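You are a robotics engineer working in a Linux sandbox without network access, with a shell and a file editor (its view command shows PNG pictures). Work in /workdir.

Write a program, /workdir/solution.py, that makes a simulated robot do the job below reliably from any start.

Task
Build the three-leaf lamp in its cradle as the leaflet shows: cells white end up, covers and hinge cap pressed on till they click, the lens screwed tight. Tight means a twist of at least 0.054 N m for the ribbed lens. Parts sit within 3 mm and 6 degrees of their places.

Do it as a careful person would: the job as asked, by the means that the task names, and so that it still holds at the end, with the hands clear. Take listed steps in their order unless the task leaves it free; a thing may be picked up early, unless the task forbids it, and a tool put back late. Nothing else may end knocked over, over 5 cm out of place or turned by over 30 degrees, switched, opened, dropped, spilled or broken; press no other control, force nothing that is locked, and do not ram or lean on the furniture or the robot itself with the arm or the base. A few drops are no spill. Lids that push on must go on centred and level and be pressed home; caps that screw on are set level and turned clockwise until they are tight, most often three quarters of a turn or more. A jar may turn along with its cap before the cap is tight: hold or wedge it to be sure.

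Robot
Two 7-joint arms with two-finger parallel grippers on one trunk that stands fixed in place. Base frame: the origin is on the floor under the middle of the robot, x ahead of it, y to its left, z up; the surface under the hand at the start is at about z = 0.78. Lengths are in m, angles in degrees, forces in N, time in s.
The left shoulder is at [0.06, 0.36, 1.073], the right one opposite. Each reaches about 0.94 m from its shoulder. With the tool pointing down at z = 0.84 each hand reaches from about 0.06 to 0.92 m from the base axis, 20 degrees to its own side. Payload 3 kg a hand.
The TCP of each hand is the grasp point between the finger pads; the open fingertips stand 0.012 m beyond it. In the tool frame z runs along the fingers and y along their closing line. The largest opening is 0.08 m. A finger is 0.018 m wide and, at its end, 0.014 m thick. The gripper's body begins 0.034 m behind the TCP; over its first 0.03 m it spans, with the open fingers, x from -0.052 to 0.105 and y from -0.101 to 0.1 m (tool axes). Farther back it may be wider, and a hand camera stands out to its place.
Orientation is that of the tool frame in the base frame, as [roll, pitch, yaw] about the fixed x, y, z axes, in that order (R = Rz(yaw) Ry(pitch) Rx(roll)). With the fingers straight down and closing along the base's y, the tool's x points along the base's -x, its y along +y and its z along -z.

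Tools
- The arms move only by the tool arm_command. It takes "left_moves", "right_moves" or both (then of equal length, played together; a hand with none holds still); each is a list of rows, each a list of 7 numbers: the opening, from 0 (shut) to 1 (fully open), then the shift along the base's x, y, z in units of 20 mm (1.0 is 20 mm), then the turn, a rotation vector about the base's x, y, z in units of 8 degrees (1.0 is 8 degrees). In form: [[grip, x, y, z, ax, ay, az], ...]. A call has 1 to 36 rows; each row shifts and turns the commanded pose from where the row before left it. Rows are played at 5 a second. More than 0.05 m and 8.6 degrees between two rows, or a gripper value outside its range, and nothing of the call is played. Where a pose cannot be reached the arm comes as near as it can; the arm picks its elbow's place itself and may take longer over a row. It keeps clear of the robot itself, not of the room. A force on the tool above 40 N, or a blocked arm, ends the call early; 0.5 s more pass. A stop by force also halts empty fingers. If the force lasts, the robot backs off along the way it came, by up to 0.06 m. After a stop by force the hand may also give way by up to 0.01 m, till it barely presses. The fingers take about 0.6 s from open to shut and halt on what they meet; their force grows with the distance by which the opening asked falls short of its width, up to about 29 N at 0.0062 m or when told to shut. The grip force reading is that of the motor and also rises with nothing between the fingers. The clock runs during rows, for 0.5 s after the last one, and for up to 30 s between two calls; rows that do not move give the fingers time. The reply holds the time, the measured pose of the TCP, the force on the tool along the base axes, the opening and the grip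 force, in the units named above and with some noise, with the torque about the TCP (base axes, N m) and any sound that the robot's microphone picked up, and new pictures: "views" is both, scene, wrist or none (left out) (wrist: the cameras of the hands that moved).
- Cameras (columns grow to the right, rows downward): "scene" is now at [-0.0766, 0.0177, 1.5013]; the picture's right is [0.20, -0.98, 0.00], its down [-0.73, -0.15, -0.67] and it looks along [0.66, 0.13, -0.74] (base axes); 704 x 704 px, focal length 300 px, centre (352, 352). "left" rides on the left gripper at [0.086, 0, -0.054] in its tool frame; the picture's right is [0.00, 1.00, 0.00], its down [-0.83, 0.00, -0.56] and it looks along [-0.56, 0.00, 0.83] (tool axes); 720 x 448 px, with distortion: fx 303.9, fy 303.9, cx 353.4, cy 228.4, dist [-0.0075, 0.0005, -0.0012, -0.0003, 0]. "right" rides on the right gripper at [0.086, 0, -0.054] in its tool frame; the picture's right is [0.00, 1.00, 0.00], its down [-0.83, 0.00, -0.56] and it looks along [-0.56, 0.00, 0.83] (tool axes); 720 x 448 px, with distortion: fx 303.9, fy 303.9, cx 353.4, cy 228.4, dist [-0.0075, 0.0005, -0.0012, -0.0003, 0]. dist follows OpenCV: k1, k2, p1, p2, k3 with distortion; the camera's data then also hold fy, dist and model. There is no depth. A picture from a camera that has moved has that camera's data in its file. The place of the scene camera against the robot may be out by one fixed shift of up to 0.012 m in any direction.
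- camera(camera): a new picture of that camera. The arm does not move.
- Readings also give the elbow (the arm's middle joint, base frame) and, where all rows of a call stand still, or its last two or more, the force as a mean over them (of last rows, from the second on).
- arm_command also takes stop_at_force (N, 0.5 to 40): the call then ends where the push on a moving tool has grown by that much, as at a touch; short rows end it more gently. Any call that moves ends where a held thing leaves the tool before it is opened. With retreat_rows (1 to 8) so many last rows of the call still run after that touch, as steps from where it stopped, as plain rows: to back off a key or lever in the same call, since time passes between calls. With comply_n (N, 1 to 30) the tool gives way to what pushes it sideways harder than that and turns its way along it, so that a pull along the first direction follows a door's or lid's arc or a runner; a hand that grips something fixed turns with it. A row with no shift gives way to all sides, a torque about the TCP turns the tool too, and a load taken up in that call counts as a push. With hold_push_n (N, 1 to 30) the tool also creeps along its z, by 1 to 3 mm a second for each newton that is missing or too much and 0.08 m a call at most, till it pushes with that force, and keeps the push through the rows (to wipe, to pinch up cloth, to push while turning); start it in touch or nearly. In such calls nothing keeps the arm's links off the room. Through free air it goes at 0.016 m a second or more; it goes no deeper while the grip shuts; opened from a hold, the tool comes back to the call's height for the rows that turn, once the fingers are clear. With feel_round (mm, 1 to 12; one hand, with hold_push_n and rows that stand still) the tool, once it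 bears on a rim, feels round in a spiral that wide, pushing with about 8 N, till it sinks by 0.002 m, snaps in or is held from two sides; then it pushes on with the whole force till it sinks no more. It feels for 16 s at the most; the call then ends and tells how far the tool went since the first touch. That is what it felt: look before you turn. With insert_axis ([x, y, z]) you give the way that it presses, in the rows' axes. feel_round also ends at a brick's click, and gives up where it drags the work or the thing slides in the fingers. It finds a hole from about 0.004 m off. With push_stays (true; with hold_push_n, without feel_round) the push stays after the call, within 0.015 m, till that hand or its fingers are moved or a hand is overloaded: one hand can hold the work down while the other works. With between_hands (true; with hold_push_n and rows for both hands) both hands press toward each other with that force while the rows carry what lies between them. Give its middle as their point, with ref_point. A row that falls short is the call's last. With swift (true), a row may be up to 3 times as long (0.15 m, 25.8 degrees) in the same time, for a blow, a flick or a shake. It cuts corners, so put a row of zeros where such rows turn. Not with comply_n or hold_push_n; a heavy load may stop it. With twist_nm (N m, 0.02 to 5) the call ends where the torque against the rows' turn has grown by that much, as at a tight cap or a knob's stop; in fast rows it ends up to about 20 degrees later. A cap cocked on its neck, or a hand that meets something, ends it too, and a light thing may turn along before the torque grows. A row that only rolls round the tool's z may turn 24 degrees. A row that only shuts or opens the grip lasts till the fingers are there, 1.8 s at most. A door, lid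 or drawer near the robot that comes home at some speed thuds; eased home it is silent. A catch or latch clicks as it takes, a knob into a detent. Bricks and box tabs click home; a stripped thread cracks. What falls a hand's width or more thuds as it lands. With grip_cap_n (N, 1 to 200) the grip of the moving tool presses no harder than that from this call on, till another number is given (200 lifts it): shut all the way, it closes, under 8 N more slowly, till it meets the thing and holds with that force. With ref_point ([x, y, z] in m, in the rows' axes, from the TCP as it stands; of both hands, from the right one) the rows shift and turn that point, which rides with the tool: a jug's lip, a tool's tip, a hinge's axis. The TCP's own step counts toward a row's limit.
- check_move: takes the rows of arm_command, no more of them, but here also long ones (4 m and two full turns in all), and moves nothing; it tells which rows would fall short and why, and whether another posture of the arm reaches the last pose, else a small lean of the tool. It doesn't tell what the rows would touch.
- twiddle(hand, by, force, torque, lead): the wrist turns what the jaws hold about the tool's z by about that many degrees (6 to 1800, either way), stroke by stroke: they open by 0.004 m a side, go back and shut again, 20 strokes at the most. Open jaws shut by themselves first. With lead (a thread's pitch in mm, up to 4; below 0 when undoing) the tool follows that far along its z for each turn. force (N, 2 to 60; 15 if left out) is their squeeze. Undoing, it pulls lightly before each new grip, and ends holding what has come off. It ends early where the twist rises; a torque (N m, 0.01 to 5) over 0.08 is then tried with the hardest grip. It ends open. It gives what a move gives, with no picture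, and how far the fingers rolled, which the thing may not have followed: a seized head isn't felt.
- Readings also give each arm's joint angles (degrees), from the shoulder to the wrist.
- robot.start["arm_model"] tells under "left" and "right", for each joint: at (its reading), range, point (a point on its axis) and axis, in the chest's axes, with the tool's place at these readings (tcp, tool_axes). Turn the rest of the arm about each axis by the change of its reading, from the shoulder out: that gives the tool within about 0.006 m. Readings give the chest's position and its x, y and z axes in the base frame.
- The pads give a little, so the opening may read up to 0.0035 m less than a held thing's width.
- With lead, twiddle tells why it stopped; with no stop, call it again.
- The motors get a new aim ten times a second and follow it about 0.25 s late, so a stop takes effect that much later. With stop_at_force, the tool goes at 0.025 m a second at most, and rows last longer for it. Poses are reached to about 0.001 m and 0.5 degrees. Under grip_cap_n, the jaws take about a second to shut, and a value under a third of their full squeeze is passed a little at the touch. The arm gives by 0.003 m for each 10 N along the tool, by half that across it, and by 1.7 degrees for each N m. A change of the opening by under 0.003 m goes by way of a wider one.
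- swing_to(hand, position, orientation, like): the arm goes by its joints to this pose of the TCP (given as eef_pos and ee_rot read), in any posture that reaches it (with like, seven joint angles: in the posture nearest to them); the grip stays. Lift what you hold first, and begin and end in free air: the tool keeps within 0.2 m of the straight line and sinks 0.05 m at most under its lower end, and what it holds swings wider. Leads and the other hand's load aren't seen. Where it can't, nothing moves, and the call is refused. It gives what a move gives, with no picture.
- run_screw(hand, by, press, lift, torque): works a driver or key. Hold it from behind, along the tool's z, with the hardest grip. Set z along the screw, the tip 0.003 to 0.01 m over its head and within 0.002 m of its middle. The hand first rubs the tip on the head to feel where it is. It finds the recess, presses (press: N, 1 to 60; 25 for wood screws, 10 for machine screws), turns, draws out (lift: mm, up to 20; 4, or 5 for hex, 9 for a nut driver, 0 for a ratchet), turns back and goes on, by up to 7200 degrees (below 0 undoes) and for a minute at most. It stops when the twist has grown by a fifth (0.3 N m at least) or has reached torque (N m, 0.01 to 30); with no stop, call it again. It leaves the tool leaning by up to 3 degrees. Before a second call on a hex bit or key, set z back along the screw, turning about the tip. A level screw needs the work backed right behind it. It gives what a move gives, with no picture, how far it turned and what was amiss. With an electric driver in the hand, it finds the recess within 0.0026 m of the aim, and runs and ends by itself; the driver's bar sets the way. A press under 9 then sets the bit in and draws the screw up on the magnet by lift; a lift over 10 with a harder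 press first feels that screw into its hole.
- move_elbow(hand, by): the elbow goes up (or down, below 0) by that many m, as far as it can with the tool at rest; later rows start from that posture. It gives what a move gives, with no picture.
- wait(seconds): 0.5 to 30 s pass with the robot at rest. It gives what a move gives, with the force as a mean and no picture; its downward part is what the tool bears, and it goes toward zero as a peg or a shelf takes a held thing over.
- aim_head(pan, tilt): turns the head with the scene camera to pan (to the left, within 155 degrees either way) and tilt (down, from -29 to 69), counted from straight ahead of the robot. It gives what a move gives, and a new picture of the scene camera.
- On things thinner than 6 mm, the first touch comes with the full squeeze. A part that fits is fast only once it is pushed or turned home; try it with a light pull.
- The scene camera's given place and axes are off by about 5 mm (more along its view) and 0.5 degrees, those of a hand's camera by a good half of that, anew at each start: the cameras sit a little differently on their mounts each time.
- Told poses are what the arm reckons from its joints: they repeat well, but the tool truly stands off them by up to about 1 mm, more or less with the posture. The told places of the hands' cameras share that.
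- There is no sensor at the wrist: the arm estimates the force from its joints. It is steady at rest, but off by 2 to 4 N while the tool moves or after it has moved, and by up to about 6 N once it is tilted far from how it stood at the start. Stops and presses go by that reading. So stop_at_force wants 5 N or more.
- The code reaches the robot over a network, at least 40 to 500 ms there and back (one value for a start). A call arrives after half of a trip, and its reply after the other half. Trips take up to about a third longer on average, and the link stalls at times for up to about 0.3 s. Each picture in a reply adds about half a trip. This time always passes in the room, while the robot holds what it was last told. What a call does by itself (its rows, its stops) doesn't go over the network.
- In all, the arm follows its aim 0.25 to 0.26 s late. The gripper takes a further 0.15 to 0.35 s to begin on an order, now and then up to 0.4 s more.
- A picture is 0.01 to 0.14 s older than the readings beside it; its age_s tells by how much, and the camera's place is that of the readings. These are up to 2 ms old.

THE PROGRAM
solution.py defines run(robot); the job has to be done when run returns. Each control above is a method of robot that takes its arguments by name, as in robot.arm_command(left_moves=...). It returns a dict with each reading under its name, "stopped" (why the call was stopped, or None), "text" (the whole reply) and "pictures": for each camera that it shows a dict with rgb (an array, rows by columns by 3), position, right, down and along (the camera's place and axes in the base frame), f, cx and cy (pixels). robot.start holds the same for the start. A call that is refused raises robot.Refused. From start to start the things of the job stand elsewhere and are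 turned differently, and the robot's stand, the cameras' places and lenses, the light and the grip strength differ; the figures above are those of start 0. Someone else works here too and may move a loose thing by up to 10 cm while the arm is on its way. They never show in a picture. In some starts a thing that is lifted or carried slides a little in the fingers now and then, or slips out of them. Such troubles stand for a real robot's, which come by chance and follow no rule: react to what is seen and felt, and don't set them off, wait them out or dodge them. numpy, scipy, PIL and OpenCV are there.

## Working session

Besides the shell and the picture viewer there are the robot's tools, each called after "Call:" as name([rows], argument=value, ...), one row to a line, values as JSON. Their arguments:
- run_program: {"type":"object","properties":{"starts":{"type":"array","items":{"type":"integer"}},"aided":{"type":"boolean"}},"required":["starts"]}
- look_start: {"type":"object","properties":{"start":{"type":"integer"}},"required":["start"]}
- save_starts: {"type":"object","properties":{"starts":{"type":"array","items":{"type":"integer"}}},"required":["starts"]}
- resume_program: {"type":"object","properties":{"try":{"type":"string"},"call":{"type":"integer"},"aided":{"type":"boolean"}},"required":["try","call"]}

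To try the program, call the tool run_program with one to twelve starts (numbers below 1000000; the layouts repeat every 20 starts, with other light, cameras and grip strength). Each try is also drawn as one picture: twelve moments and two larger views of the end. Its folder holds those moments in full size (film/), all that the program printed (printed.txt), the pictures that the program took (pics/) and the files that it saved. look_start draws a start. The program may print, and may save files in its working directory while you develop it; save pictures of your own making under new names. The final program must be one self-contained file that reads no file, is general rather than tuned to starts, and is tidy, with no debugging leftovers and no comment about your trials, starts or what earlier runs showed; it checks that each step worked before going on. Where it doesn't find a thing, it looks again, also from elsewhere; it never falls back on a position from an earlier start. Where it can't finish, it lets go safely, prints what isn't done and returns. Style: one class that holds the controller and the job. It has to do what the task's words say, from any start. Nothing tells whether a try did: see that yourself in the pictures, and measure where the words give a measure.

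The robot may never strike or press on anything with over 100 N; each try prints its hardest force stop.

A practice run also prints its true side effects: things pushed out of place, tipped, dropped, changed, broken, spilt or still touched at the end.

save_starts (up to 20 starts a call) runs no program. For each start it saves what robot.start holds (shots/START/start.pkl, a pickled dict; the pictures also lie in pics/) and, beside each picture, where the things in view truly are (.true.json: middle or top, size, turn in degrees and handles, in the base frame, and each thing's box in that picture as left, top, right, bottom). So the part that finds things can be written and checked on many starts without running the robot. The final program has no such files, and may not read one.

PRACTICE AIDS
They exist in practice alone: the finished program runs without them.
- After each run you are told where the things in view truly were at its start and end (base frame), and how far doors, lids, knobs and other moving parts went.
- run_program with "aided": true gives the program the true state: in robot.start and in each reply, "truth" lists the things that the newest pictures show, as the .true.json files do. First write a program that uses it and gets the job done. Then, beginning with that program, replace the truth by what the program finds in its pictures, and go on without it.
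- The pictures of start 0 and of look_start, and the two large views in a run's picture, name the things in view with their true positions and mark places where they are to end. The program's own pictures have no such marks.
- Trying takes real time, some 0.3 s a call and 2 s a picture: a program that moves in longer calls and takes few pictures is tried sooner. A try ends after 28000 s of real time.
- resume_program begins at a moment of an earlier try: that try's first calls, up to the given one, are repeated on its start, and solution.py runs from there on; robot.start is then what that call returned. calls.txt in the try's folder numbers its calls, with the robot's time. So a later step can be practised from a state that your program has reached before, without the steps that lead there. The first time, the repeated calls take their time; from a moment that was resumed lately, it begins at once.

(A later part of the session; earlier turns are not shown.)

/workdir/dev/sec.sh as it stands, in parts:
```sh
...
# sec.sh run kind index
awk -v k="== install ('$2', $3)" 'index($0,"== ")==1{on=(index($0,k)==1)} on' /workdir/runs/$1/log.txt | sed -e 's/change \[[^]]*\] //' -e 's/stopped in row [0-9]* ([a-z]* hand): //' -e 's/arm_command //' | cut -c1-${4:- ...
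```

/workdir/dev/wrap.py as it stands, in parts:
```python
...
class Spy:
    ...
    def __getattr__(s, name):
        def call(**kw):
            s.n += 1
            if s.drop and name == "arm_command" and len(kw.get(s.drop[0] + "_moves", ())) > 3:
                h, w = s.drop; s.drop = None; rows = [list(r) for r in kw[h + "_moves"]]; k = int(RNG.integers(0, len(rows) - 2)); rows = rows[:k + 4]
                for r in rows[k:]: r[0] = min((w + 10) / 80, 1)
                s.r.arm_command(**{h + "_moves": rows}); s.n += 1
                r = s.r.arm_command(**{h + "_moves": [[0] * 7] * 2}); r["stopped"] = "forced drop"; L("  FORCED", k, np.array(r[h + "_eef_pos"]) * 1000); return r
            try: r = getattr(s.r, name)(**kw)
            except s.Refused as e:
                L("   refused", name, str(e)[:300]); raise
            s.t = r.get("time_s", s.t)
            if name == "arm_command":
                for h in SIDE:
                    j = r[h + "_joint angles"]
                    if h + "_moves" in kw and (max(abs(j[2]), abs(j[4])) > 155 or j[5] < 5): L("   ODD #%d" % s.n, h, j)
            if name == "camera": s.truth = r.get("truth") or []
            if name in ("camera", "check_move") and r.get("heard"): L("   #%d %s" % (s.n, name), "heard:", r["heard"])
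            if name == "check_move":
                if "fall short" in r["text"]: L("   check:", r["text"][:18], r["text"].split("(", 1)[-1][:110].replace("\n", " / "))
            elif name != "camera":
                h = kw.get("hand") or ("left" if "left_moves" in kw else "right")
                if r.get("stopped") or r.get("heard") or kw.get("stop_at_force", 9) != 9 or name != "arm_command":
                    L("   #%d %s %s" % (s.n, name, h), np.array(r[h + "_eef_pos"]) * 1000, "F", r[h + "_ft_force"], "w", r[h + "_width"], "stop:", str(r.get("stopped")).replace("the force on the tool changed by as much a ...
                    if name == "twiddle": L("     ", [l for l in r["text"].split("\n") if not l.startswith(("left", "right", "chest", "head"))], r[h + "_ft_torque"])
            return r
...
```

Call:
run_program(starts=[94,95,96,97], aided=true)

```text
start 94: the program ran to its end; ended at 961 s after 613 calls; force stops 0; side effects: none; picture: runs/044_start94/film.png
truly, at the start (base frame, m): orange hub middle [0.689, 0.26, 0.825], turned -70.0 degrees; purple cell middle [0.569, 0.311, 0.813], turned -91.0 degrees; grey leaf middle [0.514, 0.388, 0.794], turned -94.0 degrees; light strip middle [0.547, -0.155, 0.8], turned -90.0 degrees; purple cell middle [0.553, 0.25, 0.813], turned -90.0 degrees; grey leaf middle [0.625, 0.365, 0.794], turned 90.0 degrees; light strip middle [0.625, -0.155, 0.8], turned -90.0 degrees; purple cell middle [0.572, 0.205, 0.813], turned -3.0 degrees; grey leaf middle [0.745, 0.413, 0.795], turned -24.0 degrees; light strip middle [0.703, -0.155, 0.8], turned -90.0 degrees; opal cover middle [0.532, -0.296, 0.794], turned -81.0 degrees; opal cover middle [0.647, -0.267, 0.794], turned 20.0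 degrees; opal cover middle [0.705, -0.4, 0.786], turned -21.0 degrees; orange hinge cap middle [0.693, 0.146, 0.801], turned -90.0 degrees; ribbed lens middle [0.79, -0.261, 0.793], turned -62.0 degrees; lamp cradle middle [0.622, 0.05, 0.825], turned -90.0 degrees
truly, at the end (base frame, m): orange hub middle [0.598, 0.054, 0.833], turned 31.0 degrees; grey leaf middle [0.681, 0.05, 0.863], turned 1.0 degrees; grey leaf middle [0.562, -0.02, 0.863], turned -119.0 degrees; grey leaf middle [0.561, 0.118, 0.863], turned 120.0 degrees; opal cover middle [0.687, 0.05, 0.872], turned -179.0 degrees; opal cover middle [0.559, -0.025, 0.872], turned 61.0 degrees; opal cover middle [0.558, 0.124, 0.872], turned 120.0 degrees; orange hinge cap middle [0.602, 0.049, 0.881], turned -117.0 degrees; ribbed lens middle [0.602, 0.049, 0.901], turned -1.0 degrees; battery middle [0.538, -0.58, 0.793], turned -4.0 degrees; driver board middle [0.559, -0.6, 0.786], turned to -0.0 degrees (shut 0.0, open 170.0); driver board middle [0.612, -0.582, 0.786], turned to -0.0 degrees (shut 0.0, open 170.0); driver board middle [0.532, -0.698, 0.786], turned to -0.0 degrees (shut 0.0, open 170.0); battery middle [0.637, -0.604, 0.793], turned 174.0 degrees; battery middle [0.559, -0.716, 0.793], turned -173.0 degrees; battery middle [0.613, -0.692, 0.793], turned 9.0 degrees
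truly, parts that move: battery lead turns from 0 (shut) to 110 (open) degrees: -0 at the start, -0 to -0 on the way, -0 at the end; green press button slides from 0 (shut) to 5 (open) mm: -0 at the start, -0 to -0 on the way, -0 at the end; driver board turns from 0 (shut) to 170 (open) degrees: -0 at the start, -0 to -0 on the way, -0 at the end; driver board turns from 0 (shut) to 170 (open) degrees: -0 at the start, -0 to -0 on the way, -0 at the end; driver board turns from 0 (shut) to 170 (open) degrees: -0 at the start, -0 to -0 on the way, -0 at the end
setback: the hub leans in its socket
setback: the strip does not sit right
setback: the strip does not sit right
setback: the strip is not where it was
the lamp is built

start 95: the program ran to its end; ended at 609 s after 416 calls; force stops 1, the hardest at 40 N; side effects: none; picture: runs/044_start95/film.png
truly, at the start (base frame, m): orange hub middle [0.739, 0.26, 0.825], turned -70.0 degrees; purple cell middle [0.745, 0.484, 0.805], turned -16.0 degrees; grey leaf middle [0.591, 0.435, 0.794], turned 74.0 degrees; light strip middle [0.597, -0.155, 0.8], turned -90.0 degrees; purple cell middle [0.603, 0.25, 0.813], turned -90.0 degrees; grey leaf middle [0.859, 0.422, 0.787], turned 98.0 degrees; light strip middle [0.675, -0.155, 0.8], turned -90.0 degrees; purple cell middle [0.603, 0.205, 0.813], turned -90.0 degrees; grey leaf middle [0.779, 0.385, 0.794], turned -87.0 degrees; light strip middle [0.753, -0.155, 0.8], turned -90.0 degrees; opal cover middle [0.791, -0.238, 0.794], turned -174.0 degrees; opal cover middle [0.578, -0.26, 0.794], turned 57.0 degrees; opal cover middle [0.759, -0.344, 0.792], turned -124.0 degrees; orange hinge cap middle [0.743, 0.146, 0.801],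 turned -90.0 degrees; ribbed lens middle [0.743, -0.042, 0.801], turned -90.0 degrees; lamp cradle middle [0.672, 0.05, 0.825], turned -90.0 degrees
truly, at the end (base frame, m): orange hub middle [0.647, 0.055, 0.834], turned 30.0 degrees; purple cell middle [0.658, 0.062, 0.857], turned -62.0 degrees; grey leaf middle [0.612, 0.118, 0.863], turned 120.0 degrees; light strip middle [0.597, -0.155, 0.8], turned -90.0 degrees; purple cell middle [0.658, 0.037, 0.857], turned -94.0 degrees; grey leaf middle [0.931, 0.385, 0.786], turned 101.0 degrees; light strip middle [0.675, -0.155, 0.8], turned -90.0 degrees; purple cell middle [0.636, 0.05, 0.857], turned -158.0 degrees; grey leaf middle [0.73, 0.05, 0.863], turned 0.0 degrees; light strip middle [0.753, -0.155, 0.8], turned -90.0 degrees; opal cover middle [0.791, -0.238, 0.794], turned -174.0 degrees; opal cover middle [0.578, -0.26, 0.794], turned 57.0 degrees; opal cover middle [0.759, -0.344, 0.792], turned -124.0 degrees; orange hinge cap middle [0.743, 0.146, 0.801], turned -90.0 degrees; ribbed lens middle [0.743, -0.042, 0.801], turned -90.0 degrees; lamp leaflet middle [0.917, 0.11, 0.913], turned -91.0 degrees
truly, parts that move: battery lead turns from 0 (shut) to 110 (open) degrees: -0 at the start, -0 to -0 on the way, -0 at the end
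setback: the hub leans in its socket
setback: the leaf is not where it was
setback: the hub leans in its socket
setback: no hand can get at the leaf
setback: no hand can get at the leaf
setback: no hand can get at the leaf
setback: no hand can get at the leaf
dev stop

start 96: the program ran to its end; ended at 925 s after 666 calls; force stops 0; side effects: tl strip3 is still touched; picture: runs/044_start96/film.png
truly, at the start (base frame, m): orange hub middle [0.589, 0.21, 0.825], turned -70.0 degrees; purple cell middle [0.469, 0.415, 0.787], turned 179.0 degrees; grey leaf middle [0.447, 0.315, 0.794], turned 90.0 degrees; light strip middle [0.447, -0.205, 0.8], turned -90.0 degrees; purple cell middle [0.453, 0.2, 0.813], turned -90.0 degrees; grey leaf middle [0.525, 0.315, 0.794], turned 90.0 degrees; light strip middle [0.525, -0.205, 0.8], turned -90.0 degrees; purple cell middle [0.453, 0.155, 0.813], turned -90.0 degrees; grey leaf middle [0.609, 0.387, 0.794], turned 72.0 degrees; light strip middle [0.603, -0.205, 0.8], turned -90.0 degrees; opal cover middle [0.419, -0.358, 0.794], turned -33.0 degrees; opal cover middle [0.53, -0.389, 0.793], turned -113.0 degrees; opal cover middle [0.63, -0.367, 0.794], turned -35.0 degrees; orange hinge cap middle [0.593, 0.096, 0.801], turned -90.0 degrees; ribbed lens middle [0.593, -0.092, 0.801], turned -90.0 degrees; lamp leaflet middle [0.774, 0.021, 0.913], turned -90.0 degrees
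truly, at the end (base frame, m): orange hub middle [0.498, 0.006, 0.833], turned 31.0 degrees; purple cell middle [0.508, 0.013, 0.857], turned 55.0 degrees; grey leaf middle [0.58, 0.001, 0.863], turned 0.0 degrees; light strip middle [0.58, 0.002, 0.868], turned -180.0 degrees; purple cell middle [0.508, -0.012, 0.857], turned -80.0 degrees; grey leaf middle [0.462, 0.069, 0.863], turned 119.0 degrees; light strip middle [0.456, -0.291, 0.791], turned 179.0 degrees; purple cell middle [0.487, -0.001, 0.857], turned -142.0 degrees; grey leaf middle [0.462, -0.069, 0.863], turned -120.0 degrees; light strip middle [0.587, 0.0, 0.885], turned 180.0 degrees; opal cover middle [0.419, -0.358, 0.794], turned -33.0 degrees; opal cover middle [0.53, -0.39, 0.793], turned -113.0 degrees; opal cover middle [0.63, -0.367, 0.794], turned -35.0 degrees; orange hinge cap middle [0.593, 0.096, 0.801], turned -90.0 degrees; ribbed lens middle [0.593, -0.092, 0.801], turned -90.0 degrees; lamp cradle middle [0.522, 0.0, 0.825], turned -90.0 degrees
truly, parts that move: battery lead turns from 0 (shut) to 110 (open) degrees: -0 at the start, -0 to -0 on the way, -0 at the end; green press button slides from 0 (shut) to 5 (open) mm: -0 at the start, -0 to -0 on the way, -0 at the end
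setback: the leaf is not where it was
setback: the strip does not sit right
setback: the strip does not sit right
setback: the strip does not go into its place
setback: the strip does not sit right
setback: the strip does not go into its place
setback: the strip does not go into its place
dev stop

start 97: the program ran to its end; ended at 1258 s after 805 calls; force stops 0; side effects: tl leaf1 is still touched; tl cover1 is still touched; picture: runs/044_start97/film.png
truly, at the start (base frame, m): orange hub middle [0.593, 0.227, 0.825], turned -4.0 degrees; purple cell middle [0.662, 0.27, 0.813], turned -85.0 degrees; grey leaf middle [0.608, 0.356, 0.791], turned -165.0 degrees; light strip middle [0.597, -0.255, 0.8], turned -90.0 degrees; purple cell middle [0.603, 0.15, 0.813], turned -90.0 degrees; grey leaf middle [0.865, 0.293, 0.787], turned 116.0 degrees; light strip middle [0.675, -0.255, 0.8], turned -90.0 degrees; purple cell middle [0.82, -0.029, 0.801], turned -58.0 degrees; grey leaf middle [0.728, 0.392, 0.786], turned 11.0 degrees; light strip middle [0.753, -0.255, 0.8], turned -90.0 degrees; opal cover middle [0.563, -0.44, 0.793], turned 119.0 degrees; opal cover middle [0.754, -0.457, 0.791], turned -108.0 degrees; opal cover middle [0.543, -0.233, 0.791], turned 96.0 degrees; orange hinge cap middle [0.743, 0.046, 0.801], turned -90.0 degrees; ribbed lens middle [0.743, -0.142, 0.801], turned -90.0 degrees; lamp cradle middle [0.672, -0.05, 0.825], turned -90.0 degrees
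truly, at the end (base frame, m): orange hub middle [0.649, -0.045, 0.833], turned 29.0 degrees; grey leaf middle [0.613, 0.017, 0.874], turned 120.0 degrees; grey leaf middle [0.612, -0.119, 0.864], turned -120.0 degrees; grey leaf middle [0.731, -0.051, 0.863], turned -1.0 degrees; opal cover middle [0.61, 0.022, 0.883], turned 120.0 degrees; opal cover middle [0.609, -0.125, 0.873], turned -120.0 degrees; opal cover middle [0.738, -0.051, 0.872], turned -1.0 degrees; orange hinge cap middle [0.652, -0.049, 0.882], turned 13.0 degrees; ribbed lens middle [0.743, -0.142, 0.801], turned -90.0 degrees; lamp cradle middle [0.673, -0.051, 0.825], turned -90.0 degrees; beige kit board middle [0.675, -0.05, 0.796], turned -90.0 degrees; lamp leaflet middle [0.925, -0.05, 0.913], turned -90.0 degrees
truly, parts that move: battery lead turns from 0 (shut) to 110 (open) degrees: -0 at the start, -0 to -0 on the way, -0 at the end; green press button slides from 0 (shut) to 5 (open) mm: -0 at the start, -0 to -0 on the way, -0 at the end
setback: the leaf is not where it was
setback: the cover does not sit right
setback: the right hand met something on its way
setback: the right hand met something on its way
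setback: the right hand met something on its way
setback: the right hand met something on its way
setback: the right hand met something on its way
dev stop
```

```bash
cd /workdir; grep -v "^   held\|^   #" runs/044_start95/log.txt | sed -n '/leaf., 0/,$p' | cut -c1-200 | head -70
```

```text
== install ('leaf', 0) call 156 t 218.4 cpu 59 v 61 snaps 0
  located v63 leaf 1.01  (592.8 439.1 786.6 | yaw -105.9 tilt 7.5) e-t [ 0.2 -1.1 -0.2] y74.0 t8
  plan direct left cost 2.87 grip [ 0.  -0.  14.5] [-0.  0. -1.] cam 1.0 twist [0. 0. 0.] w 40 open 54 drop 0 cpu 0
  grasp v64 (592.8 439.4 786.6 | yaw -105.8 tilt 8.4) e-t [ 0.2 -0.7 -0. ] y74.0 t8 width 38.9
  ERR [1.7 0.2] 2
  SETBACK the hub leans in its socket call 184 v 72
  set down
   at (651.0 499.1 781.6 | yaw 150.1 tilt 0.1)
== install ('leaf', 0) call 195 t 267.0 cpu 66 v 73 snaps 0
  settle [-0.2  3.2 -1.3]
   hub v74 [-0.4  3.5 -1.2] e-t [-0.1 -1.  -0.5] y29.0 t4
   hub v75 [ 0.2 -0.1  0.2] e-t [-0.4 -0.4  0.6] y30.0 t0
   settled [ 0.2 -0.1  0.2] e-t [-0.4 -0.4  0.6] y30.0 t0
  located v77 leaf 1.04 flat (779.4 378.1 787.7 | yaw 92.9 tilt 0.2) e-t [ 0.  -0.6  0.2] y-87.0 t0
  plan direct left cost 2.89 grip [ 0.  -0.  14.5] [-0.  0. -1.] cam 1.0 twist [0. 0. 0.] w 40 open 54 drop 0 cpu 0
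  grasp v78 (778.9 378.2 788.1 | yaw 92.8 tilt 0.3) e-t [-0.4 -0.6  0.7] y-87.0 t0 width 39.1
  inspect v84 0.73 (-0.4 -0.6 0.2 | yaw 0.1 tilt 0.1) misfit 0.8 0.3 e-t [-0.2 -0.4  0.3] y0.0 t0 bias [-0.1 -0.2  0.6] hub [ 0.3 -0.5  0.5]
== install ('leaf', 1) call 231 t 316.2 cpu 71 v 84 snaps 0
  located v86 leaf 1.06 flat (858.1 427.5 779.6 | yaw -81.5 tilt 0.1) e-t [ 0.  -0.7 -0.9] y98.0 t0
  plan direct left cost 9.10 grip [-7.  0. 18.] [ 0.  0. -1.] cam -1.0 twist [-6. -0.  0.] w 40 open 54 drop 0 cpu 0
  grasp v87 (858.1 427.5 779.6 | yaw -81.5 tilt 0.1) e-t [-60.   31.3  -0.9] y103.0 t0 width 54.0
  SETBACK the leaf is not where it was call 238 v 87
== install ('leaf', 1) call 240 t 329.1 cpu 73 v 87 snaps 0
  located v91 leaf 0.87 flat (915.1 395.1 779.4 | yaw -77.2 tilt 0.0) e-t [-2.5 -1.  -1.1] y103.0 t0
  no plan
  drag
   shoved, cpu 9
  located v93 leaf 1.11 flat (651.6 498.8 779.5 | yaw 150.0 tilt 0.0) e-t [ 0.2 -1.   0. ] y-30.0 t0
  plan direct left cost 8.01 grip [-7.   0.  15.5] [ 0.  0. -1.] cam -1.0 twist [ -0.   0. -28.] w 40 open 69 drop 0 cpu 5
  grasp v94 (651.3 498.6 780.2 | yaw 150.0 tilt 0.0) e-t [-0.1 -1.2  0.7] y-30.0 t0 width 40.1
  ERR [-0.4 -1.2] 2
   hub v96 [ 0.2 -0.4  0.4] e-t [-0.2 -1.3  0.5] y30.0 t0
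   hub v101 [-1.4 -0.1 -1.2] e-t [-0.7 -0.8  0.6] y29.0 t2
   hub v106 [-2.7 -0.1 -2.2] e-t [-0.6 -0.9  0.6] y28.0 t3
   hub v111 [-2.9 -0.1 -2.7] e-t [-0.6 -0.8  0.6] y27.0 t3
   hub v119 [-2.9  0.3 -3.1] e-t [-0.3 -0.8  0.6] y27.0 t3
   hub v124 [-3.3  0.1 -3.7] e-t [-0.3 -0.6  0.6] y26.0 t4
  SETBACK the hub leans in its socket call 331 v 124
  set down
   at (700.8 378.7 793.9 | yaw -0.7 tilt 7.3)
== install ('leaf', 1) call 342 t 464.9 cpu 104 v 125 snaps 0
  settle [-3.3  0.1 -3.7]
   hub v126 [-3.3  0.2 -3.7] e-t [-0.1 -0.6  0.5] y26.0 t4
   hub v127 [ 0.3 -0.2  0. ] e-t [ 0.2 -0.5  0.6] y30.0 t0
   settled [ 0.3 -0.2  0. ] e-t [ 0.2 -0.5  0.6] y30.0 t0
  located v129 leaf 1.08 flat (701.3 379.2 787.6 | yaw -0.6 tilt 0.0) e-t [-0.4 -0.9  0.1] y179.0 t0
  plan direct left cost 4.00 grip [-0.   0.  14.5] [ 0.  0. -1.] cam -1.0 twist [0. 0. 0.] w 40 open 54 drop 0 cpu 1
  grasp v130 (700.9 379.2 787.9 | yaw -0.7 tilt 0.2) e-t [-0.7 -0.9  0.4] y179.0 t0 width 39.1
   hub v132 [ 0.2 -0.2 -0.2] e-t [ 0.1 -0.5  0.5] y30.0 t0
  inspect v136 0.74 (-0.8 -0.1 -0.2 | yaw 0.0 tilt 0.2) misfit 0.9 -0.0 e-t [-1.  -1.1 -0.1] y120.0 t0 bias [-0.  -0.1  0.1] hub [ 1.   0.  -0.1]
== install ('leaf', 2) call 379 t 514.3 cpu 111 v 136 snaps 0
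  located v138 leaf 0.81 flat (921.3 392.3 779.4 | yaw -78.2 tilt 0.0) e-t [-3.4 -1.9 -0.1] y102.0 t0
  no plan
  drag
   shoved, cpu 10
  located v140 leaf 0.83 flat (927.0 389.6 779.4 | yaw -78.8 tilt 0.0) e-t [-2.8 -1.6 -0.1] y101.0 t0
  no plan
  drag
  SETBACK no hand can get at the leaf call 392 v 140
== install ('leaf', 2) call 394 t 557.5 cpu 134 v 140 snaps 0
  located v142 leaf 0.81 flat (926.7 389.5 779.5 | yaw -79.1 tilt 0.0) e-t [-3.1 -1.7 -0. ] y101.0 t0
  no plan
  drag
  SETBACK no hand can get at the leaf call 398 v 142
== install ('leaf', 2) call 400 t 573.6 cpu 145 v 142 snaps 0
  located v144 leaf 0.84 flat (926.7 389.2 779.4 | yaw -79.4 tilt 0.0) e-t [-3.1 -2.  -0.1] y101.0 t0
  no plan
  drag
  SETBACK no hand can get at the leaf call 404 v 144
== install ('leaf', 2) call 406 t 589.1 cpu 155 v 144 snaps 0
```

```bash
cd /workdir; sed -n '/strip., 0/,$p' runs/044_start96/log.txt | sed -e 's/change \[[^]]*\] //' -e 's/stopped in row [0-9]* ([a-z]* hand): //' -e 's/arm_command //' -e 's/ bias.*//' | cut -c1-160 | head -120
```

```text
== install ('strip', 0) call 290 t 468.1 cpu 127 v 105 snaps 0
  located v107 strip 1.19 flat (447.4 -205.7 797.1 | yaw 90.1 tilt 0.0) e-t [ 0.4 -0.7 -0.3] y-90.0 t0
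  plan direct right cost 6.16 grip [-0.   0.   4.8] [ 0.  0. -1.] cam -1.0 twist [0. 0. 0.] w 30 open 44 drop 20 cpu 2
   #300 right [ 446.8 -204.8  802.2] F [0.6, -1.1, 1.1] w 0.044 stop: None heard: None
  grasp v108 (447.1 -205.3 797.6 | yaw 90.2 tilt 0.1) e-t [ 0.1 -0.3  0.2] y-90.0 t0 width 28.9
  ERR [-0.7 -2. ] 2
   held v109 to place (0.3 -0.8 49.2 | yaw 0.4 tilt 3.4) e-t [-0.6 -0.9  0.5] y-180.0 t3
   held v110 to place (1.2 -0.8 25.8 | yaw 0.5 tilt 0.1) e-t [ 0.3 -0.   1.1] y-180.0 t0
   held v111 to place (1.1 0.1 22.9 | yaw 0.5 tilt 0.1) e-t [ 0.2 -0.1  1.2] y-180.0 t0
   #310 right [588.1   2.1 883.5] F [0.3, -0.8, 0.7] w 0.0289 stop: None heard: None
   held v112 to place (1.1 0.2 20.3 | yaw 0.5 tilt 0.1) e-t [ 0.2 -0.   0.6] y-180.0 t0
  inspect v113 0.79 (0.4 2.6 0.1 | yaw 1.9 tilt 0.3) misfit 4.0 0.3 e-t [11.4 -1.9 -9.6] y-178.0 t0
  inspect v115 0.60 (2.1 3.3 12.9 | yaw 1.7 tilt 2.7) misfit 5.2 14.1 e-t [12.9 -1.2  3.1] y-178.0 t0
  SETBACK the strip does not sit right call 319 v 115
== install ('strip', 0) call 321 t 520.1 cpu 134 v 115 snaps 0
  located v117 strip 1.18 flat (525.2 -205.3 797.1 | yaw 90.0 tilt 0.0) e-t [ 0.2 -0.3 -0.3] y-90.0 t0
  plan direct right cost 6.41 grip [-0.   0.   4.8] [ 0.  0. -1.] cam -1.0 twist [0. 0. 0.] w 30 open 44 drop 20 cpu 2
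   #330 right [ 524.7 -204.8  802.2] F [0.5, -1.2, 1.7] w 0.044 stop: None heard: None
  grasp v118 (525.0 -204.9 797.5 | yaw 90.1 tilt 0.0) e-t [0.  0.1 0.1] y-90.0 t0 width 28.9
   held v119 to place (-0.9 0.6 47.8 | yaw 0.5 tilt 0.5) e-t [ 0.1 -1.1  0. ] y-180.0 t0
   held v120 to place (-0.5 0.2 26.2 | yaw 0.2 tilt 0.5) e-t [ 0.4 -0.5  0.5] y-180.0 t0
   held v121 to place (-0.4 0.1 22.4 | yaw 0.3 tilt 0.5) e-t [ 0.5 -0.6  0.7] y-180.0 t0
   #340 right [586.2  -0.3 884.4] F [0.1, -1.3, 1.7] w 0.0289 stop: None heard: None
   held v122 to place (-0.7 0.1 20.2 | yaw 0.3 tilt 0.4) e-t [ 0.2 -0.6  0.4] y-180.0 t0
  inspect v123 0.55 (-0.4 -1.9 13.9 | yaw 3.0 tilt 3.5) misfit 4.0 16.2 e-t [-2.5 -0.6  1.1] y-176.0 t21
  inspect v125 0.76 (2.0 -1.2 13.1 | yaw 4.6 tilt 21.6) misfit 6.2 25.9 e-t [ 0.4 -0.3  0.2] y-176.0 t21
  SETBACK the strip does not sit right call 349 v 125
== install ('strip', 0) call 351 t 565.5 cpu 141 v 125 snaps 0
  located v127 strip 0.77  (589.5 -2.0 872.5 | yaw 4.8 tilt 21.6) e-t [ 1.1 -0.7 -0.1] y-176.0 t21
  plan direct right cost 8.78 grip [-0.  -0.  13.8] [ 0.  0. -1.] cam -0.0 twist [0. 0. 0.] w 8 open 22 drop 0 cpu 1
   #360 right [591.8  -5.2 884.8] F [1.1, -2.5, 4.8] w 0.0216 stop: None heard: None
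  grasp v128 (589.5 -2.0 872.5 | yaw 4.6 tilt 21.3) e-t [ 1.2 -0.7 -0. ] y-176.0 t21 width 7.0
   held v129 to place (-0.7 1.0 37.7 | yaw -0.1 tilt 0.6) e-t [ 0.1 -0.3 -0.1] y180.0 t0
   held v130 to place (-0.3 1.5 15.7 | yaw 0.0 tilt 0.4) e-t [ 0.5  0.2 -0.1] y-180.0 t0
   held v131 to place (0.2 0.4 15.2 | yaw 0.5 tilt 0.4) e-t [0.  0.1 0.5] y-180.0 t0
   #370 right [587.2  -0.4 888.5] F [0.6, -0.7, -0.4] w 0.007 stop: F heard: None
   held v132 to place (0.4 0.5 15.0 | yaw -0.0 tilt 1.5) e-t [0.2 0.1 0.2] y-180.0 t2
   held v133 to place (0.0 0.5 27.1 | yaw 0.0 tilt 1.3) e-t [-0.1  0.1  0.3] y-180.0 t2
   held v134 to place (-0.1 1.0 15.9 | yaw 0.4 tilt 0.1) e-t [-0.3  0.6  0.2] y-179.0 t0
   held v135 to place (0.2 0.8 15.2 | yaw 0.8 tilt 0.4) e-t [-0.1  0.5  0.4] y-179.0 t0
   #378 right [586.5  -0.2 888.8] F [1.1, -0.5, 2.4] w 0.007 stop: F heard: None
   held v136 to place (0.4 1.2 14.9 | yaw 1.0 tilt 0.6) e-t [ 0.2 -0.2  0.2] y-179.0 t0
   held v137 to place (0.4 -0.1 27.0 | yaw 0.4 tilt 0.2) e-t [ 0.2 -0.4  0.3] y-179.0 t0
   held v138 to place (0.1 0.3 15.2 | yaw 1.2 tilt 0.7) e-t [-0.1 -0.1 -0.5] y-179.0 t0
   held v139 to place (0.7 0.1 15.4 | yaw -0.0 tilt 0.6) e-t [ 0.4 -0.3 -0.4] y180.0 t0
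   #386 right [586.9  -1.2 888.7] F [0.9, -1.4, 1.9] w 0.007 stop: F heard: None
   held v140 to place (0.9 -0.2 15.3 | yaw -0.3 tilt 0.3) e-t [ 0.7 -0.6  0.6] y180.0 t0
   held v141 to place (-0.3 -0.0 27.3 | yaw -0.5 tilt 0.6) e-t [ 0.5 -0.3 -0.4] y180.0 t0
   held v142 to place (-0.3 1.3 16.0 | yaw -0.1 tilt 0.4) e-t [ 0.4 -0.   0.2] y-180.0 t0
   held v143 to place (-0.1 1.5 15.1 | yaw 0.1 tilt 0.2) e-t [-0.3  0.1  0.3] y-180.0 t0
   #394 right [586.8  -0.  888.7] F [0.3, -0.7, 1.0] w 0.007 stop: F heard: None
   held v144 to place (0.4 1.6 15.2 | yaw 0.1 tilt 0.4) e-t [0.2 0.3 0.4] y-180.0 t0
   held v145 to place (-0.0 0.8 26.7 | yaw 0.1 tilt 0.1) e-t [-0.2  0.5 -0. ] y-180.0 t0
   held v146 to place (-1.0 0.6 15.8 | yaw 0.5 tilt 0.2) e-t [-0.2  0.3  0.1] y-180.0 t0
   held v147 to place (-0.9 0.7 15.1 | yaw 0.5 tilt 0.1) e-t [-0.2  0.3  0.3] y-180.0 t0
   #402 right [585.6  -0.4 888.9] F [-1.4, -1.6, 1.4] w 0.007 stop: F heard: None
   held v148 to place (-0.8 1.0 15.0 | yaw 0.5 tilt 0.2) e-t [0.  0.6 0.2] y-180.0 t0
   held v149 to place (-0.9 0.5 27.5 | yaw -0.2 tilt 0.3) e-t [-0.1  0.2 -0.2] y-180.0 t0
   held v150 to place (0.6 1.0 15.4 | yaw -0.6 tilt 0.4) e-t [ 0.4  0.7 -0.3] y180.0 t0
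   held v151 to place (0.8 1.0 14.9 | yaw -0.5 tilt 0.5) e-t [-0.4  0.6  0.2] y180.0 t0
   #410 right [587.8   0.1 888.6] F [0.5, -0.9, 2.1] w 0.007 stop: F heard: None
   held v152 to place (1.3 1.1 15.1 | yaw -0.2 tilt 0.2) e-t [ 0.1 -0.2  0.3] y180.0 t0
   held v153 to place (0.4 0.5 26.5 | yaw 0.0 tilt 0.3) e-t [ 0.2  0.2 -0.3] y180.0 t0
  SETBACK the strip does not go into its place call 413 v 153
  set down
   held v154 to place (-0.4 0.5 45.2 | yaw 0.5 tilt 1.8) e-t [ 0.4  0.8 -0. ] y180.0 t0
   #422 right [ 455.9 -291.5  802.2] F [1.1, -1.6, 1.8] w 0.007 stop: F heard: None
   at (456.4 -289.8 788.6 | yaw 0.2 tilt 0.9)
== install ('strip', 0) call 424 t 646.2 cpu 156 v 154 snaps 0
  located v156 strip 1.18 flat (602.8 -204.7 796.9 | yaw 90.0 tilt 0.0) e-t [-0.2  0.3 -0.5] y-90.0 t0
  plan direct right cost 6.70 grip [-0.   0.   4.8] [ 0.  0. -1.] cam -1.0 twist [0. 0. 0.] w 30 open 44 drop 20 cpu 2
   #433 right [ 602.8 -204.6  801.9] F [0.1, -1.1, 2.2] w 0.044 stop: None heard: None
  grasp v157 (602.9 -204.5 797.0 | yaw 90.2 tilt 0.1) e-t [-0.1  0.5 -0.4] y-90.0 t0 width 28.9
   held v158 to place (-0.9 0.4 48.5 | yaw 0.2 tilt 0.4) e-t [-0.  -0.2 -0.2] y-180.0 t0
   held v159 to place (-0.1 0.6 26.4 | yaw 0.3 tilt 0.4) e-t [-0.2 -0.   0.7] y-180.0 t0
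   held v160 to place (-0.1 0.6 23.1 | yaw 0.8 tilt 0.4) e-t [-0.2  0.   0.4] y-179.0 t0
   #443 right [587.4   0.9 884.8] F [0.6, -0.1, 1.2] w 0.0289 stop: None heard: None
   held v161 to place (0.0 0.4 20.3 | yaw 0.7 tilt 0.3) e-t [-0.1 -0.2  0.6] y-179.0 t0
  inspect v162 0.90 (2.1 -1.3 12.4 | yaw 3.5 tilt 20.3) misfit 5.6 24.4 e-t [ 0.2 -0.   0.4] y-176.0 t21
  inspect v164 0.74 (1.8 -1.3 12.7 | yaw 3.6 tilt 21.0) misfit 5.6 25.0 e-t [0.  0.2 0.8] y-176.0 t21
  SETBACK the strip does not sit right call 452 v 164
== install ('strip', 0) call 454 t 694.1 cpu 164 v 164 snaps 0
  located v166 strip 0.78  (588.5 -1.6 873.0 | yaw 4.1 tilt 21.6) e-t [ 0.1 -0.3  1.4] y-176.0 t21
  plan direct right cost 8.78 grip [-0.  -0.  13.8] [ 0.  0. -1.] cam -0.0 twist [0. 0. 0.] w 8 open 22 drop 0 cpu 1
   #463 right [590.9  -4.  884.5] F [1.1, -2.0, 4.1] w 0.0216 stop: None heard: None
  grasp v167 (588.4 -1.6 872.3 | yaw 4.1 tilt 20.3) e-t [ 0.  -0.2  0.7] y-176.0 t21 width 7.0
   held v168 to place (-0.3 0.6 37.5 | yaw -0.6 tilt 0.9) e-t [ 0.4  0.8 -0.2] y-179.0 t2
   held v169 to place (-0.4 -0.7 16.1 | yaw 0.7 tilt 1.0) e-t [ 0.3 -0.4  0.4] y-179.0 t1
   held v170 to place (0.7 0.4 15.3 | yaw 0.3 tilt 1.4) e-t [ 0.4 -0.4 -0.4] y-179.0 t2
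   #473 right [587.4   0.6 888.7] F [0.5, -0.3, 2.4] w 0.007 stop: F heard: None
   held v171 to place (0.8 0.7 14.7 | yaw 0.2 tilt 2.7) e-t [-0.5 -0.2 -0. ] y-179.0 t3
   held v172 to place (-0.6 0.5 26.7 | yaw 0.4 tilt 3.0) e-t [ 0.1 -0.4 -0.1] y-179.0 t3
   held v173 to place (0.5 0.5 15.8 | yaw -0.1 tilt 0.8) e-t [ 0.2 -0.3  0.1] y-180.0 t1
   held v174 to place (0.8 0.7 15.3 | yaw -0.1 tilt 0.9) e-t [ 0.5 -0.1 -0.4] y-180.0 t1
   #481 right [586.8   1.  889. ] F [-0.2, -1.2, 2.4] w 0.007 stop: F heard: None
   held v175 to place (0.7 0.8 15.2 | yaw -0.2 tilt 1.5) e-t [ 0.4 -0.   0.5] y-180.0 t1
   held v176 to place (0.7 0.5 27.1 | yaw -0.1 tilt 1.1) e-t [ 0.4 -0.3  0.4] y-180.0 t1
   held v177 to place (0.2 0.1 16.2 | yaw -0.1 tilt 0.6) e-t [-0.1  0.2  0.4] y-180.0 t0
   held v178 to place (0.5 0.1 15.4 | yaw -0.2 tilt 0.2) e-t [ 0.1  0.3 -0.3] y-180.0 t0
   #489 right [586.6   0.7 889.2] F [0.3, -1.2, 2.3] w 0.007 stop: F heard: None
   held v179 to place (0.3 0.3 15.3 | yaw -0.3 tilt 0.5) e-t [-0.   0.4 -0.4] y-180.0 t1
   held v180 to place (-0.3 -0.3 27.1 | yaw -0.6 tilt 0.2) e-t [ 0.3 -0.1  0.4] y-180.0 t0
   held v181 to place (0.4 1.7 15.6 | yaw -0.1 tilt 0.7) e-t [ 0.  -0.1 -0.1] y-180.0 t0
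   held v182 to place (1.1 1.1 14.8 | yaw -0.1 tilt 0.2) e-t [-0.3  0.3  0. ] y-180.0 t0
   #497 right [587.    2.  888.8] F [0.5, -1.4, 2.1] w 0.007 stop: F heard: None
   held v183 to place (0.9 1.6 14.7 | yaw -0.2 tilt 0.3) e-t [-0.5 -0.2 -0. ] y-180.0 t0
   held v184 to place (0.1 1.0 26.4 | yaw -0.5 tilt 0.7) e-t [-0.3  0.2 -0.3] y-180.0 t0
   held v185 to place (-0.1 0.6 15.7 | yaw -0.3 tilt 0.4) e-t [ 0.6 -0.3 -0.1] y-180.0 t0
   held v186 to place (0.1 0.3 13.4 | yaw -1.0 tilt 0.1) e-t [-0.3 -0.5 -0.3] y180.0 t0
   #505 right [586.4   1.  885.2] F [0.4, -0.6, 1.9] w 0.007 stop: F heard: None
   held v187 to place (0.3 0.6 11.3 | yaw -1.0 tilt 0.4) e-t [-0.1 -0.2 -0.5] y180.0 t1
   held v188 to place (0.1 0.4 23.6 | yaw -1.1 tilt 0.2) e-t [-0.3 -0.4 -0.1] y180.0 t0
   held v189 to place (-0.2 0.7 16.1 | yaw -0.6 tilt 0.1) e-t [ 0.5 -0.1  0.4] y180.0 t0
   held v190 to place (-0.2 0.1 13.0 | yaw -0.7 tilt 0.5) e-t [0.5 0.3 0.3] y180.0 t0
   #513 right [585.9   0.8 885.2] F [0.5, -1.3, 0.9] w 0.007 stop: F heard: None
   held v191 to place (0.1 0.2 11.4 | yaw -0.8 tilt 0.4) e-t [-0.3 -0.6 -0.4] y180.0 t0
   held v192 to place (-0.0 0.1 23.8 | yaw -0.8 tilt 0.4) e-t [0.6 0.3 0.1] y180.0 t0
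  SETBACK the strip does not go into its place call 516 v 192
  set down
   held v193 to place (-0.3 0.4 44.9 | yaw 0.2 tilt 0.2) e-t [-0.9 -0.2  0.3] y90.0 t2
```

```bash
cd /workdir; sed -n '/cover., 0/,$p' runs/044_start97/log.txt | sed -e 's/change \[[^]]*\] //' -e 's/stopped in row [0-9]* ([a-z]* hand): //' -e 's/arm_command //' -e 's/ bias.*hub/ hub/' | cut -c1-165 | head -105
```

```text
== install ('cover', 0) call 443 t 706.6 cpu 152 v 159 snaps 0
  located v161 cover 0.96  (543.0 -232.7 785.4 | yaw 94.8 tilt 13.7) e-t [-0.5  0.3  0.7] y95.0 t16
  plan direct right cost 3.24 grip [-0.  0. 20.] [ 0.  0. -1.] cam -1.0 twist [0. 0. 0.] w 40 open 54 drop 0 cpu 1
   ODD #451 right [34.6, 15.9, -18.3, 148.5, -4.2, 1.9, -73.3]
   ODD #452 right [30.6, 21.7, -14.4, 146.0, -3.2, -1.5, -73.9]
   #452 right [ 537.3 -232.5  804.8] F [-1.8, 1.9, 2.5] w 0.0539 stop: None heard: None
   ODD #453 right [29.4, 21.5, -13.3, 146.1, -3.1, -1.8, -74.2]
  grasp v162 (543.4 -233.0 785.3 | yaw 94.8 tilt 15.2) e-t [-0.3  0.1  0.5] y95.0 t16 width 38.6
   ODD #454 right [32.3, 14.4, -16.7, 147.5, -5.0, 4.0, -73.3]
  ERR [-0.5 -2.3] 2
   held v163 to place (-0.1 0.2 32.0 | yaw 0.4 tilt 1.0) e-t [0.8 0.7 0.5] y0.0 t1 hub [-0.7  0.1  0.5]
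   held v164 to place (-0.6 -1.0 10.3 | yaw 0.2 tilt 0.3) e-t [ 1.4 -0.3  0.8] y0.0 t0 hub [-0.4  0.3  0.8]
   held v165 to place (-0.3 0.1 6.8 | yaw 0.2 tilt 0.3) e-t [ 0.7 -0.2  1.3] y0.0 t0 hub [-0.6  0.3  0.6]
   #462 right [738.1 -47.2 890.7] F [0.1, 1.5, 1.9] w 0.0386 stop: F heard: None
   held v166 to place (-0.0 0.4 4.2 | yaw 0.2 tilt 0.1) e-t [1.  0.  0.7] y0.0 t0 hub [-0.5  0.5  0.5]
   held v167 to place (0.3 0.1 15.5 | yaw 0.2 tilt 0.2) e-t [ 0.3 -0.3  1. ] y0.0 t0 hub [-0.5  0.2  0.6]
   held v168 to place (-0.8 0.4 9.6 | yaw 0.2 tilt 0.2) e-t [1.3 0.1 1.1] y0.0 t0 hub [-0.7  0.2  0.4]
   held v169 to place (-0.7 0.3 6.6 | yaw 0.3 tilt 0.2) e-t [ 0.4 -0.1  1.1] y0.0 t0 hub [-0.6  0.4  0.3]
   #470 right [738.1 -46.5 890.6] F [-0.2, 2.0, 0.9] w 0.0386 stop: F heard: None
   held v170 to place (0.1 1.2 4.1 | yaw 0.3 tilt 0.5) e-t [ 1.1 -0.1  0.7] y0.0 t1 hub [-0.7  0.6  0.4]
   held v171 to place (-0.5 0.6 14.8 | yaw 0.3 tilt 0.5) e-t [0.5 0.2 0.3] y0.0 t1 hub [-0.3  0.3  0.7]
   held v172 to place (-0.6 -2.4 9.7 | yaw 0.4 tilt 0.2) e-t [1.3 0.3 1.2] y0.0 t0 hub [-0.7  0.4  0.4]
   held v173 to place (-0.5 -2.3 6.7 | yaw 0.5 tilt 0.2) e-t [1.5 0.4 1.2] y0.0 t0 hub [-0.8  0.5  0.4]
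   #478 right [737.6 -49.8 886.8] F [-0.8, 0.7, 9.1] w 0.0386 stop: None heard: snap
   held v174 to place (-0.3 -2.2 0.3 | yaw 0.5 tilt 0.2) e-t [0.6 0.5 0.8] y0.0 t0 hub [-0.7  0.2  0.4]
  inspect v175 0.93 (0.5 0.5 -0.1 | yaw 0.0 tilt 0.1) misfit 0.8 -0.1 e-t [ 0.2 -0.3  0.4] y0.0 t0 hub [-0.7  0.   0.2]
== press_home () call 483 t 760.4 cpu 159 v 175 snaps 1
  press cover 25
   #485 right [738.6 -49.7 891.6] F [1.7, 1.7, 3.2] w 0.0 stop: F heard: None
== install ('cover', 1) call 486 t 766.5 cpu 159 v 175 snaps 1
  located v177 cover 0.95  (563.0 -438.6 786.9 | yaw 119.4 tilt 9.5) e-t [0.  0.3 0.3] y119.0 t9
  plan direct right cost 2.35 grip [-0.  0. 17.] [ 0.  0. -1.] cam -1.0 twist [0. 0. 0.] w 40 open 54 drop 0 cpu 0
   #495 right [ 562.1 -439.8  804.2] F [-1.3, 1.7, 2.2] w 0.0536 stop: None heard: None
  grasp v178 (562.4 -438.0 787.4 | yaw 119.1 tilt 7.8) e-t [-0.7  1.1  0.8] y119.0 t9 width 39.1
  ERR [-1.6 -0.9] 2
   held v179 to place (-0.8 0.1 32.5 | yaw 0.4 tilt 2.0) e-t [0.1 0.8 1.1] y120.0 t2 hub [-0.8  0.2  0.8]
   held v180 to place (0.1 -0.4 10.3 | yaw 0.3 tilt 0.2) e-t [0.  1.1 0.9] y120.0 t1 hub [-0.7  0.3  0.7]
   held v181 to place (-0.7 0.1 6.8 | yaw 0.3 tilt 0.3) e-t [-0.   1.1  0.4] y120.0 t0 hub [-0.7  0.3  0.7]
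   #505 right [606.8  26.2 883.1] F [-0.7, 1.2, -0.5] w 0.0391 stop: F heard: snap
   held v182 to place (-0.8 -0.3 0.5 | yaw 0.3 tilt 0.3) e-t [0.4 1.3 1.1] y120.0 t0 hub [-0.7  0.4  0.7]
  inspect v183 0.95 (0.6 0.4 0.0 | yaw 0.4 tilt 0.1) misfit 1.0 0.1 e-t [-0.2  0.2  0.6] y120.0 t0 hub [-0.8  0.3  0.7]
== press_home () call 510 t 802.7 cpu 163 v 183 snaps 2
  press cover 25
   #512 right [609.4  24.4 891.7] F [0.0, 0.0, 4.0] w 0.0 stop: F heard: None
== install ('cover', 2) call 513 t 808.8 cpu 163 v 183 snaps 2
  located v185 cover 0.96  (753.8 -455.9 786.0 | yaw 71.5 tilt 7.4) e-t [-0.1  0.3  1.5] y-108.0 t7
  plan direct right cost 2.68 grip [-0.  0. 17.] [ 0.  0. -1.] cam -1.0 twist [0. 0. 0.] w 40 open 54 drop 0 cpu 0
   #522 right [ 753.8 -458.7  802.6] F [0.2, 0.6, 0.7] w 0.0539 stop: None heard: None
  grasp v186 (754.1 -456.1 785.8 | yaw 71.5 tilt 6.4) e-t [0.1 0.1 1.2] y-108.0 t7 width 38.9
  ERR [-0.8 -1.7] 2
   held v187 to place (1.2 0.4 32.1 | yaw 0.5 tilt 0.9) e-t [0.5 0.9 0.5] y-120.0 t1 hub [-0.8  0.3  0.7]
   held v188 to place (0.3 0.1 9.7 | yaw -0.0 tilt 0.1) e-t [0.3 0.9 0.2] y-121.0 t0 hub [-0.8  0.3  0.7]
   held v189 to place (0.1 0.0 6.8 | yaw -0.0 tilt 0.0) e-t [0.3 0.8 0.2] y-121.0 t0 hub [-0.8  0.3  0.7]
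   #532 right [ 608.5 -126.6  886. ] F [-0.5, 2.4, 1.8] w 0.0389 stop: F heard: None
   held v190 to place (0.6 0.2 2.6 | yaw -0.1 tilt 0.1) e-t [0.4 0.2 0.1] y-121.0 t0 hub [-0.8  0.3  0.7]
   held v191 to place (0.6 0.0 15.9 | yaw 0.0 tilt 0.1) e-t [0.6 0.3 0.3] y-120.0 t0 hub [-0.8  0.3  0.7]
   held v192 to place (0.7 0.1 10.4 | yaw -0.1 tilt 0.1) e-t [0.5 0.3 0.9] y-121.0 t0 hub [-0.8  0.3  0.7]
   held v193 to place (-0.3 -0.2 7.3 | yaw -0.0 tilt 0.0) e-t [0.3 0.3 0.8] y-121.0 t0 hub [-0.8  0.3  0.7]
   #540 right [ 608.2 -126.7  883.7] F [-1.4, 2.0, 0.7] w 0.0389 stop: F heard: snap
   held v194 to place (0.3 0.6 0.3 | yaw -0.1 tilt 0.2) e-t [0.8 0.2 0.7] y-121.0 t0 hub [-0.8  0.3  0.7]
  inspect v195 0.95 (0.3 -0.8 -0.0 | yaw 0.8 tilt 0.0) misfit 1.5 -0.0 e-t [1.2 0.4 0.4] y-121.0 t0 hub [0.1 0.8 1. ]
== press_home () call 545 t 850.5 cpu 168 v 195 snaps 3
  press cover 25
   #547 right [ 608.7 -125.4  891.6] F [0.0, 1.5, 2.6] w 0.0 stop: F heard: None
== install ('cap', 0) call 548 t 857.0 cpu 168 v 195 snaps 3
  located v197 cap 0.95 flat (743.5 46.3 788.1 | yaw -0.3 tilt 0.0) e-t [0.5 0.3 0.3] y-90.0 t0
  plan direct left cost 3.71 grip [ 0. -0. 20.] [-0.  0. -1.] cam 0.5 twist [-0.  0. -0.] w 53.8 open 68 drop 5 cpu 3
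   #559 left [743.   45.9 809.9] F [1.1, -1.9, 1.1] w 0.0679 stop: None heard: None
  grasp v198 (743.1 46.2 789.1 | yaw 139.9 tilt 0.1) e-t [0.1 0.2 1.2] y-90.0 t0 width 52.8
  ERR [ 1.3 -0.6] 1
   held v199 to place (0.3 -0.2 41.7 | yaw -0.6 tilt 0.5) e-t [-0.2  0.8  1.2] y11.0 t1 hub [0.1 0.8 1. ]
   held v200 to place (0.4 -0.0 20.2 | yaw 0.5 tilt 0.2) e-t [-0.3  0.7  0.7] y12.0 t1 hub [0.1 0.8 1. ]
   held v201 to place (0.4 -0.1 17.4 | yaw 0.0 tilt 0.2) e-t [-0.4  0.7  0.9] y11.0 t1 hub [0.1 0.8 1. ]
   #569 left [655.1 -51.  892.2] F [0.7, -1.6, 1.2] w 0.0528 stop: F heard: None
   held v202 to place (-0.4 0.2 2.2 | yaw -0.1 tilt 0.8) e-t [0.2 0.3 0.7] y11.0 t2 hub [0.1 0.8 1. ]
  inspect v203 0.57 (-0.7 2.1 0.3 | yaw -0.2 tilt 1.0) misfit 2.2 1.0 e-t [ 0.3  0.1 -0.2] y11.0 t2 hub [0.1 0.8 1. ]
== press_home () call 574 t 903.1 cpu 175 v 203 snaps 3
  press cap 25
   #576 left [655.  -50.6 909.7] F [0.8, -0.9, 2.2] w 0.0 stop: F heard: None
  press cap 30
   #579 left [656.6 -52.3 909.3] F [0.9, -0.7, 4.7] w 0.0 stop: F heard: None
  inspect v204 0.95 (-1.0 0.2 -0.1 | yaw 1.5 tilt 0.4) misfit 2.0 0.2 e-t [ 0.6 -0.1  0.2] y-120.0 t0 hub [ 0.2  3.3 -0.2]
  press cover 30
   #585 right [ 611.8 -124.9  891.5] F [-1.0, 1.1, 5.2] w 0.0 stop: F heard: None
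  inspect v205 0.96 (-4.0 -0.7 0.3 | yaw -1.2 tilt 1.1) misfit 4.7 1.0 e-t [0.5 0.2 0.7] y120.0 t0 hub [1.5 3.4 0.1]
  inspect v207 0.90 (-3.7 -0.9 0.7 | yaw -1.4 tilt 1.7) misfit 4.5 1.3 e-t [0.5 0.1 1.1] y120.0 t0 hub [ 0.9  3.4 -0.3]
  SETBACK the cover does not sit right call 592 v 207
== install ('cover', 1) call 594 t 945.0 cpu 177 v 207 snaps 3
  settle [ 0.9  3.4 -0.3]
   hub v208 [1.1 1.9 0.1] e-t [ 1.6 -0.6  2.8] y31.0 t0
   #600 right [650.8 -49.7 890.2] F [0.0, 0.5, 2.2] w 0.0531 stop: None heard: None
   hub v209 [-2.  -1.8  0. ] e-t [ 0.3 -0.7  1.5] y28.0 t3
   settled [-2.  -1.8  0. ] e-t [ 0.3 -0.7  1.5] y28.0 t3
  located v211 cover 0.91  (606.2 26.9 867.6 | yaw -59.9 tilt 3.0) e-t [-0.5 -0.   2.1] y119.0 t0
  plan direct right cost 2.93 grip [ 0. -0. 17.] [-0.  0. -1.] cam 1.0 twist [0. 0. 0.] w 40 open 54 drop 0 cpu 1
   #613 right [607.1  26.9 884. ] F [0.3, -0.3, 1.0] w 0.0539 stop: None heard: None
  grasp v212 (606.7 27.0 866.2 | yaw -60.4 tilt 2.0) e-t [-0.1  0.1  0.7] y119.0 t0 width 39.1
   held v213 to place (-1.4 -0.0 31.7 | yaw 0.4 tilt 1.9) e-t [-0.3  0.3  0.1] y119.0 t1 hub [-2.  -1.8  0. ]
   held v214 to place (0.5 -0.0 9.9 | yaw 0.0 tilt 0.6) e-t [-0.5  0.7  0.3] y119.0 t0 hub [-2.  -1.8  0. ]
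   held v215 to place (-0.4 -0.1 7.6 | yaw 0.0 tilt 0.3) e-t [0.2 0.5 0. ] y119.0 t1 hub [-2.  -1.8  0. ]
   #623 right [607.8  26.  886.7] F [-1.4, 2.1, 2.5] w 0.0391 stop: F heard: None
   held v216 to place (-1.0 0.5 3.1 | yaw 0.3 tilt 4.4) e-t [0.2 0.7 0.4] y119.0 t4 hub [-2.  -1.8  0. ]
   held v217 to place (-1.0 -0.2 14.4 | yaw 0.3 tilt 4.3) e-t [-0.3  0.5  0.8] y119.0 t4 hub [-2.  -1.8  0. ]
   held v218 to place (-0.5 0.6 9.9 | yaw -0.2 tilt 0.6) e-t [-0.4  0.9  0.3] y118.0 t0 hub [-2.  -1.8  0. ]
   held v219 to place (-0.7 0.2 7.4 | yaw 0.3 tilt 0.5) e-t [0.1 0.9 0.8] y119.0 t0 hub [-2.  -1.8  0. ]
```

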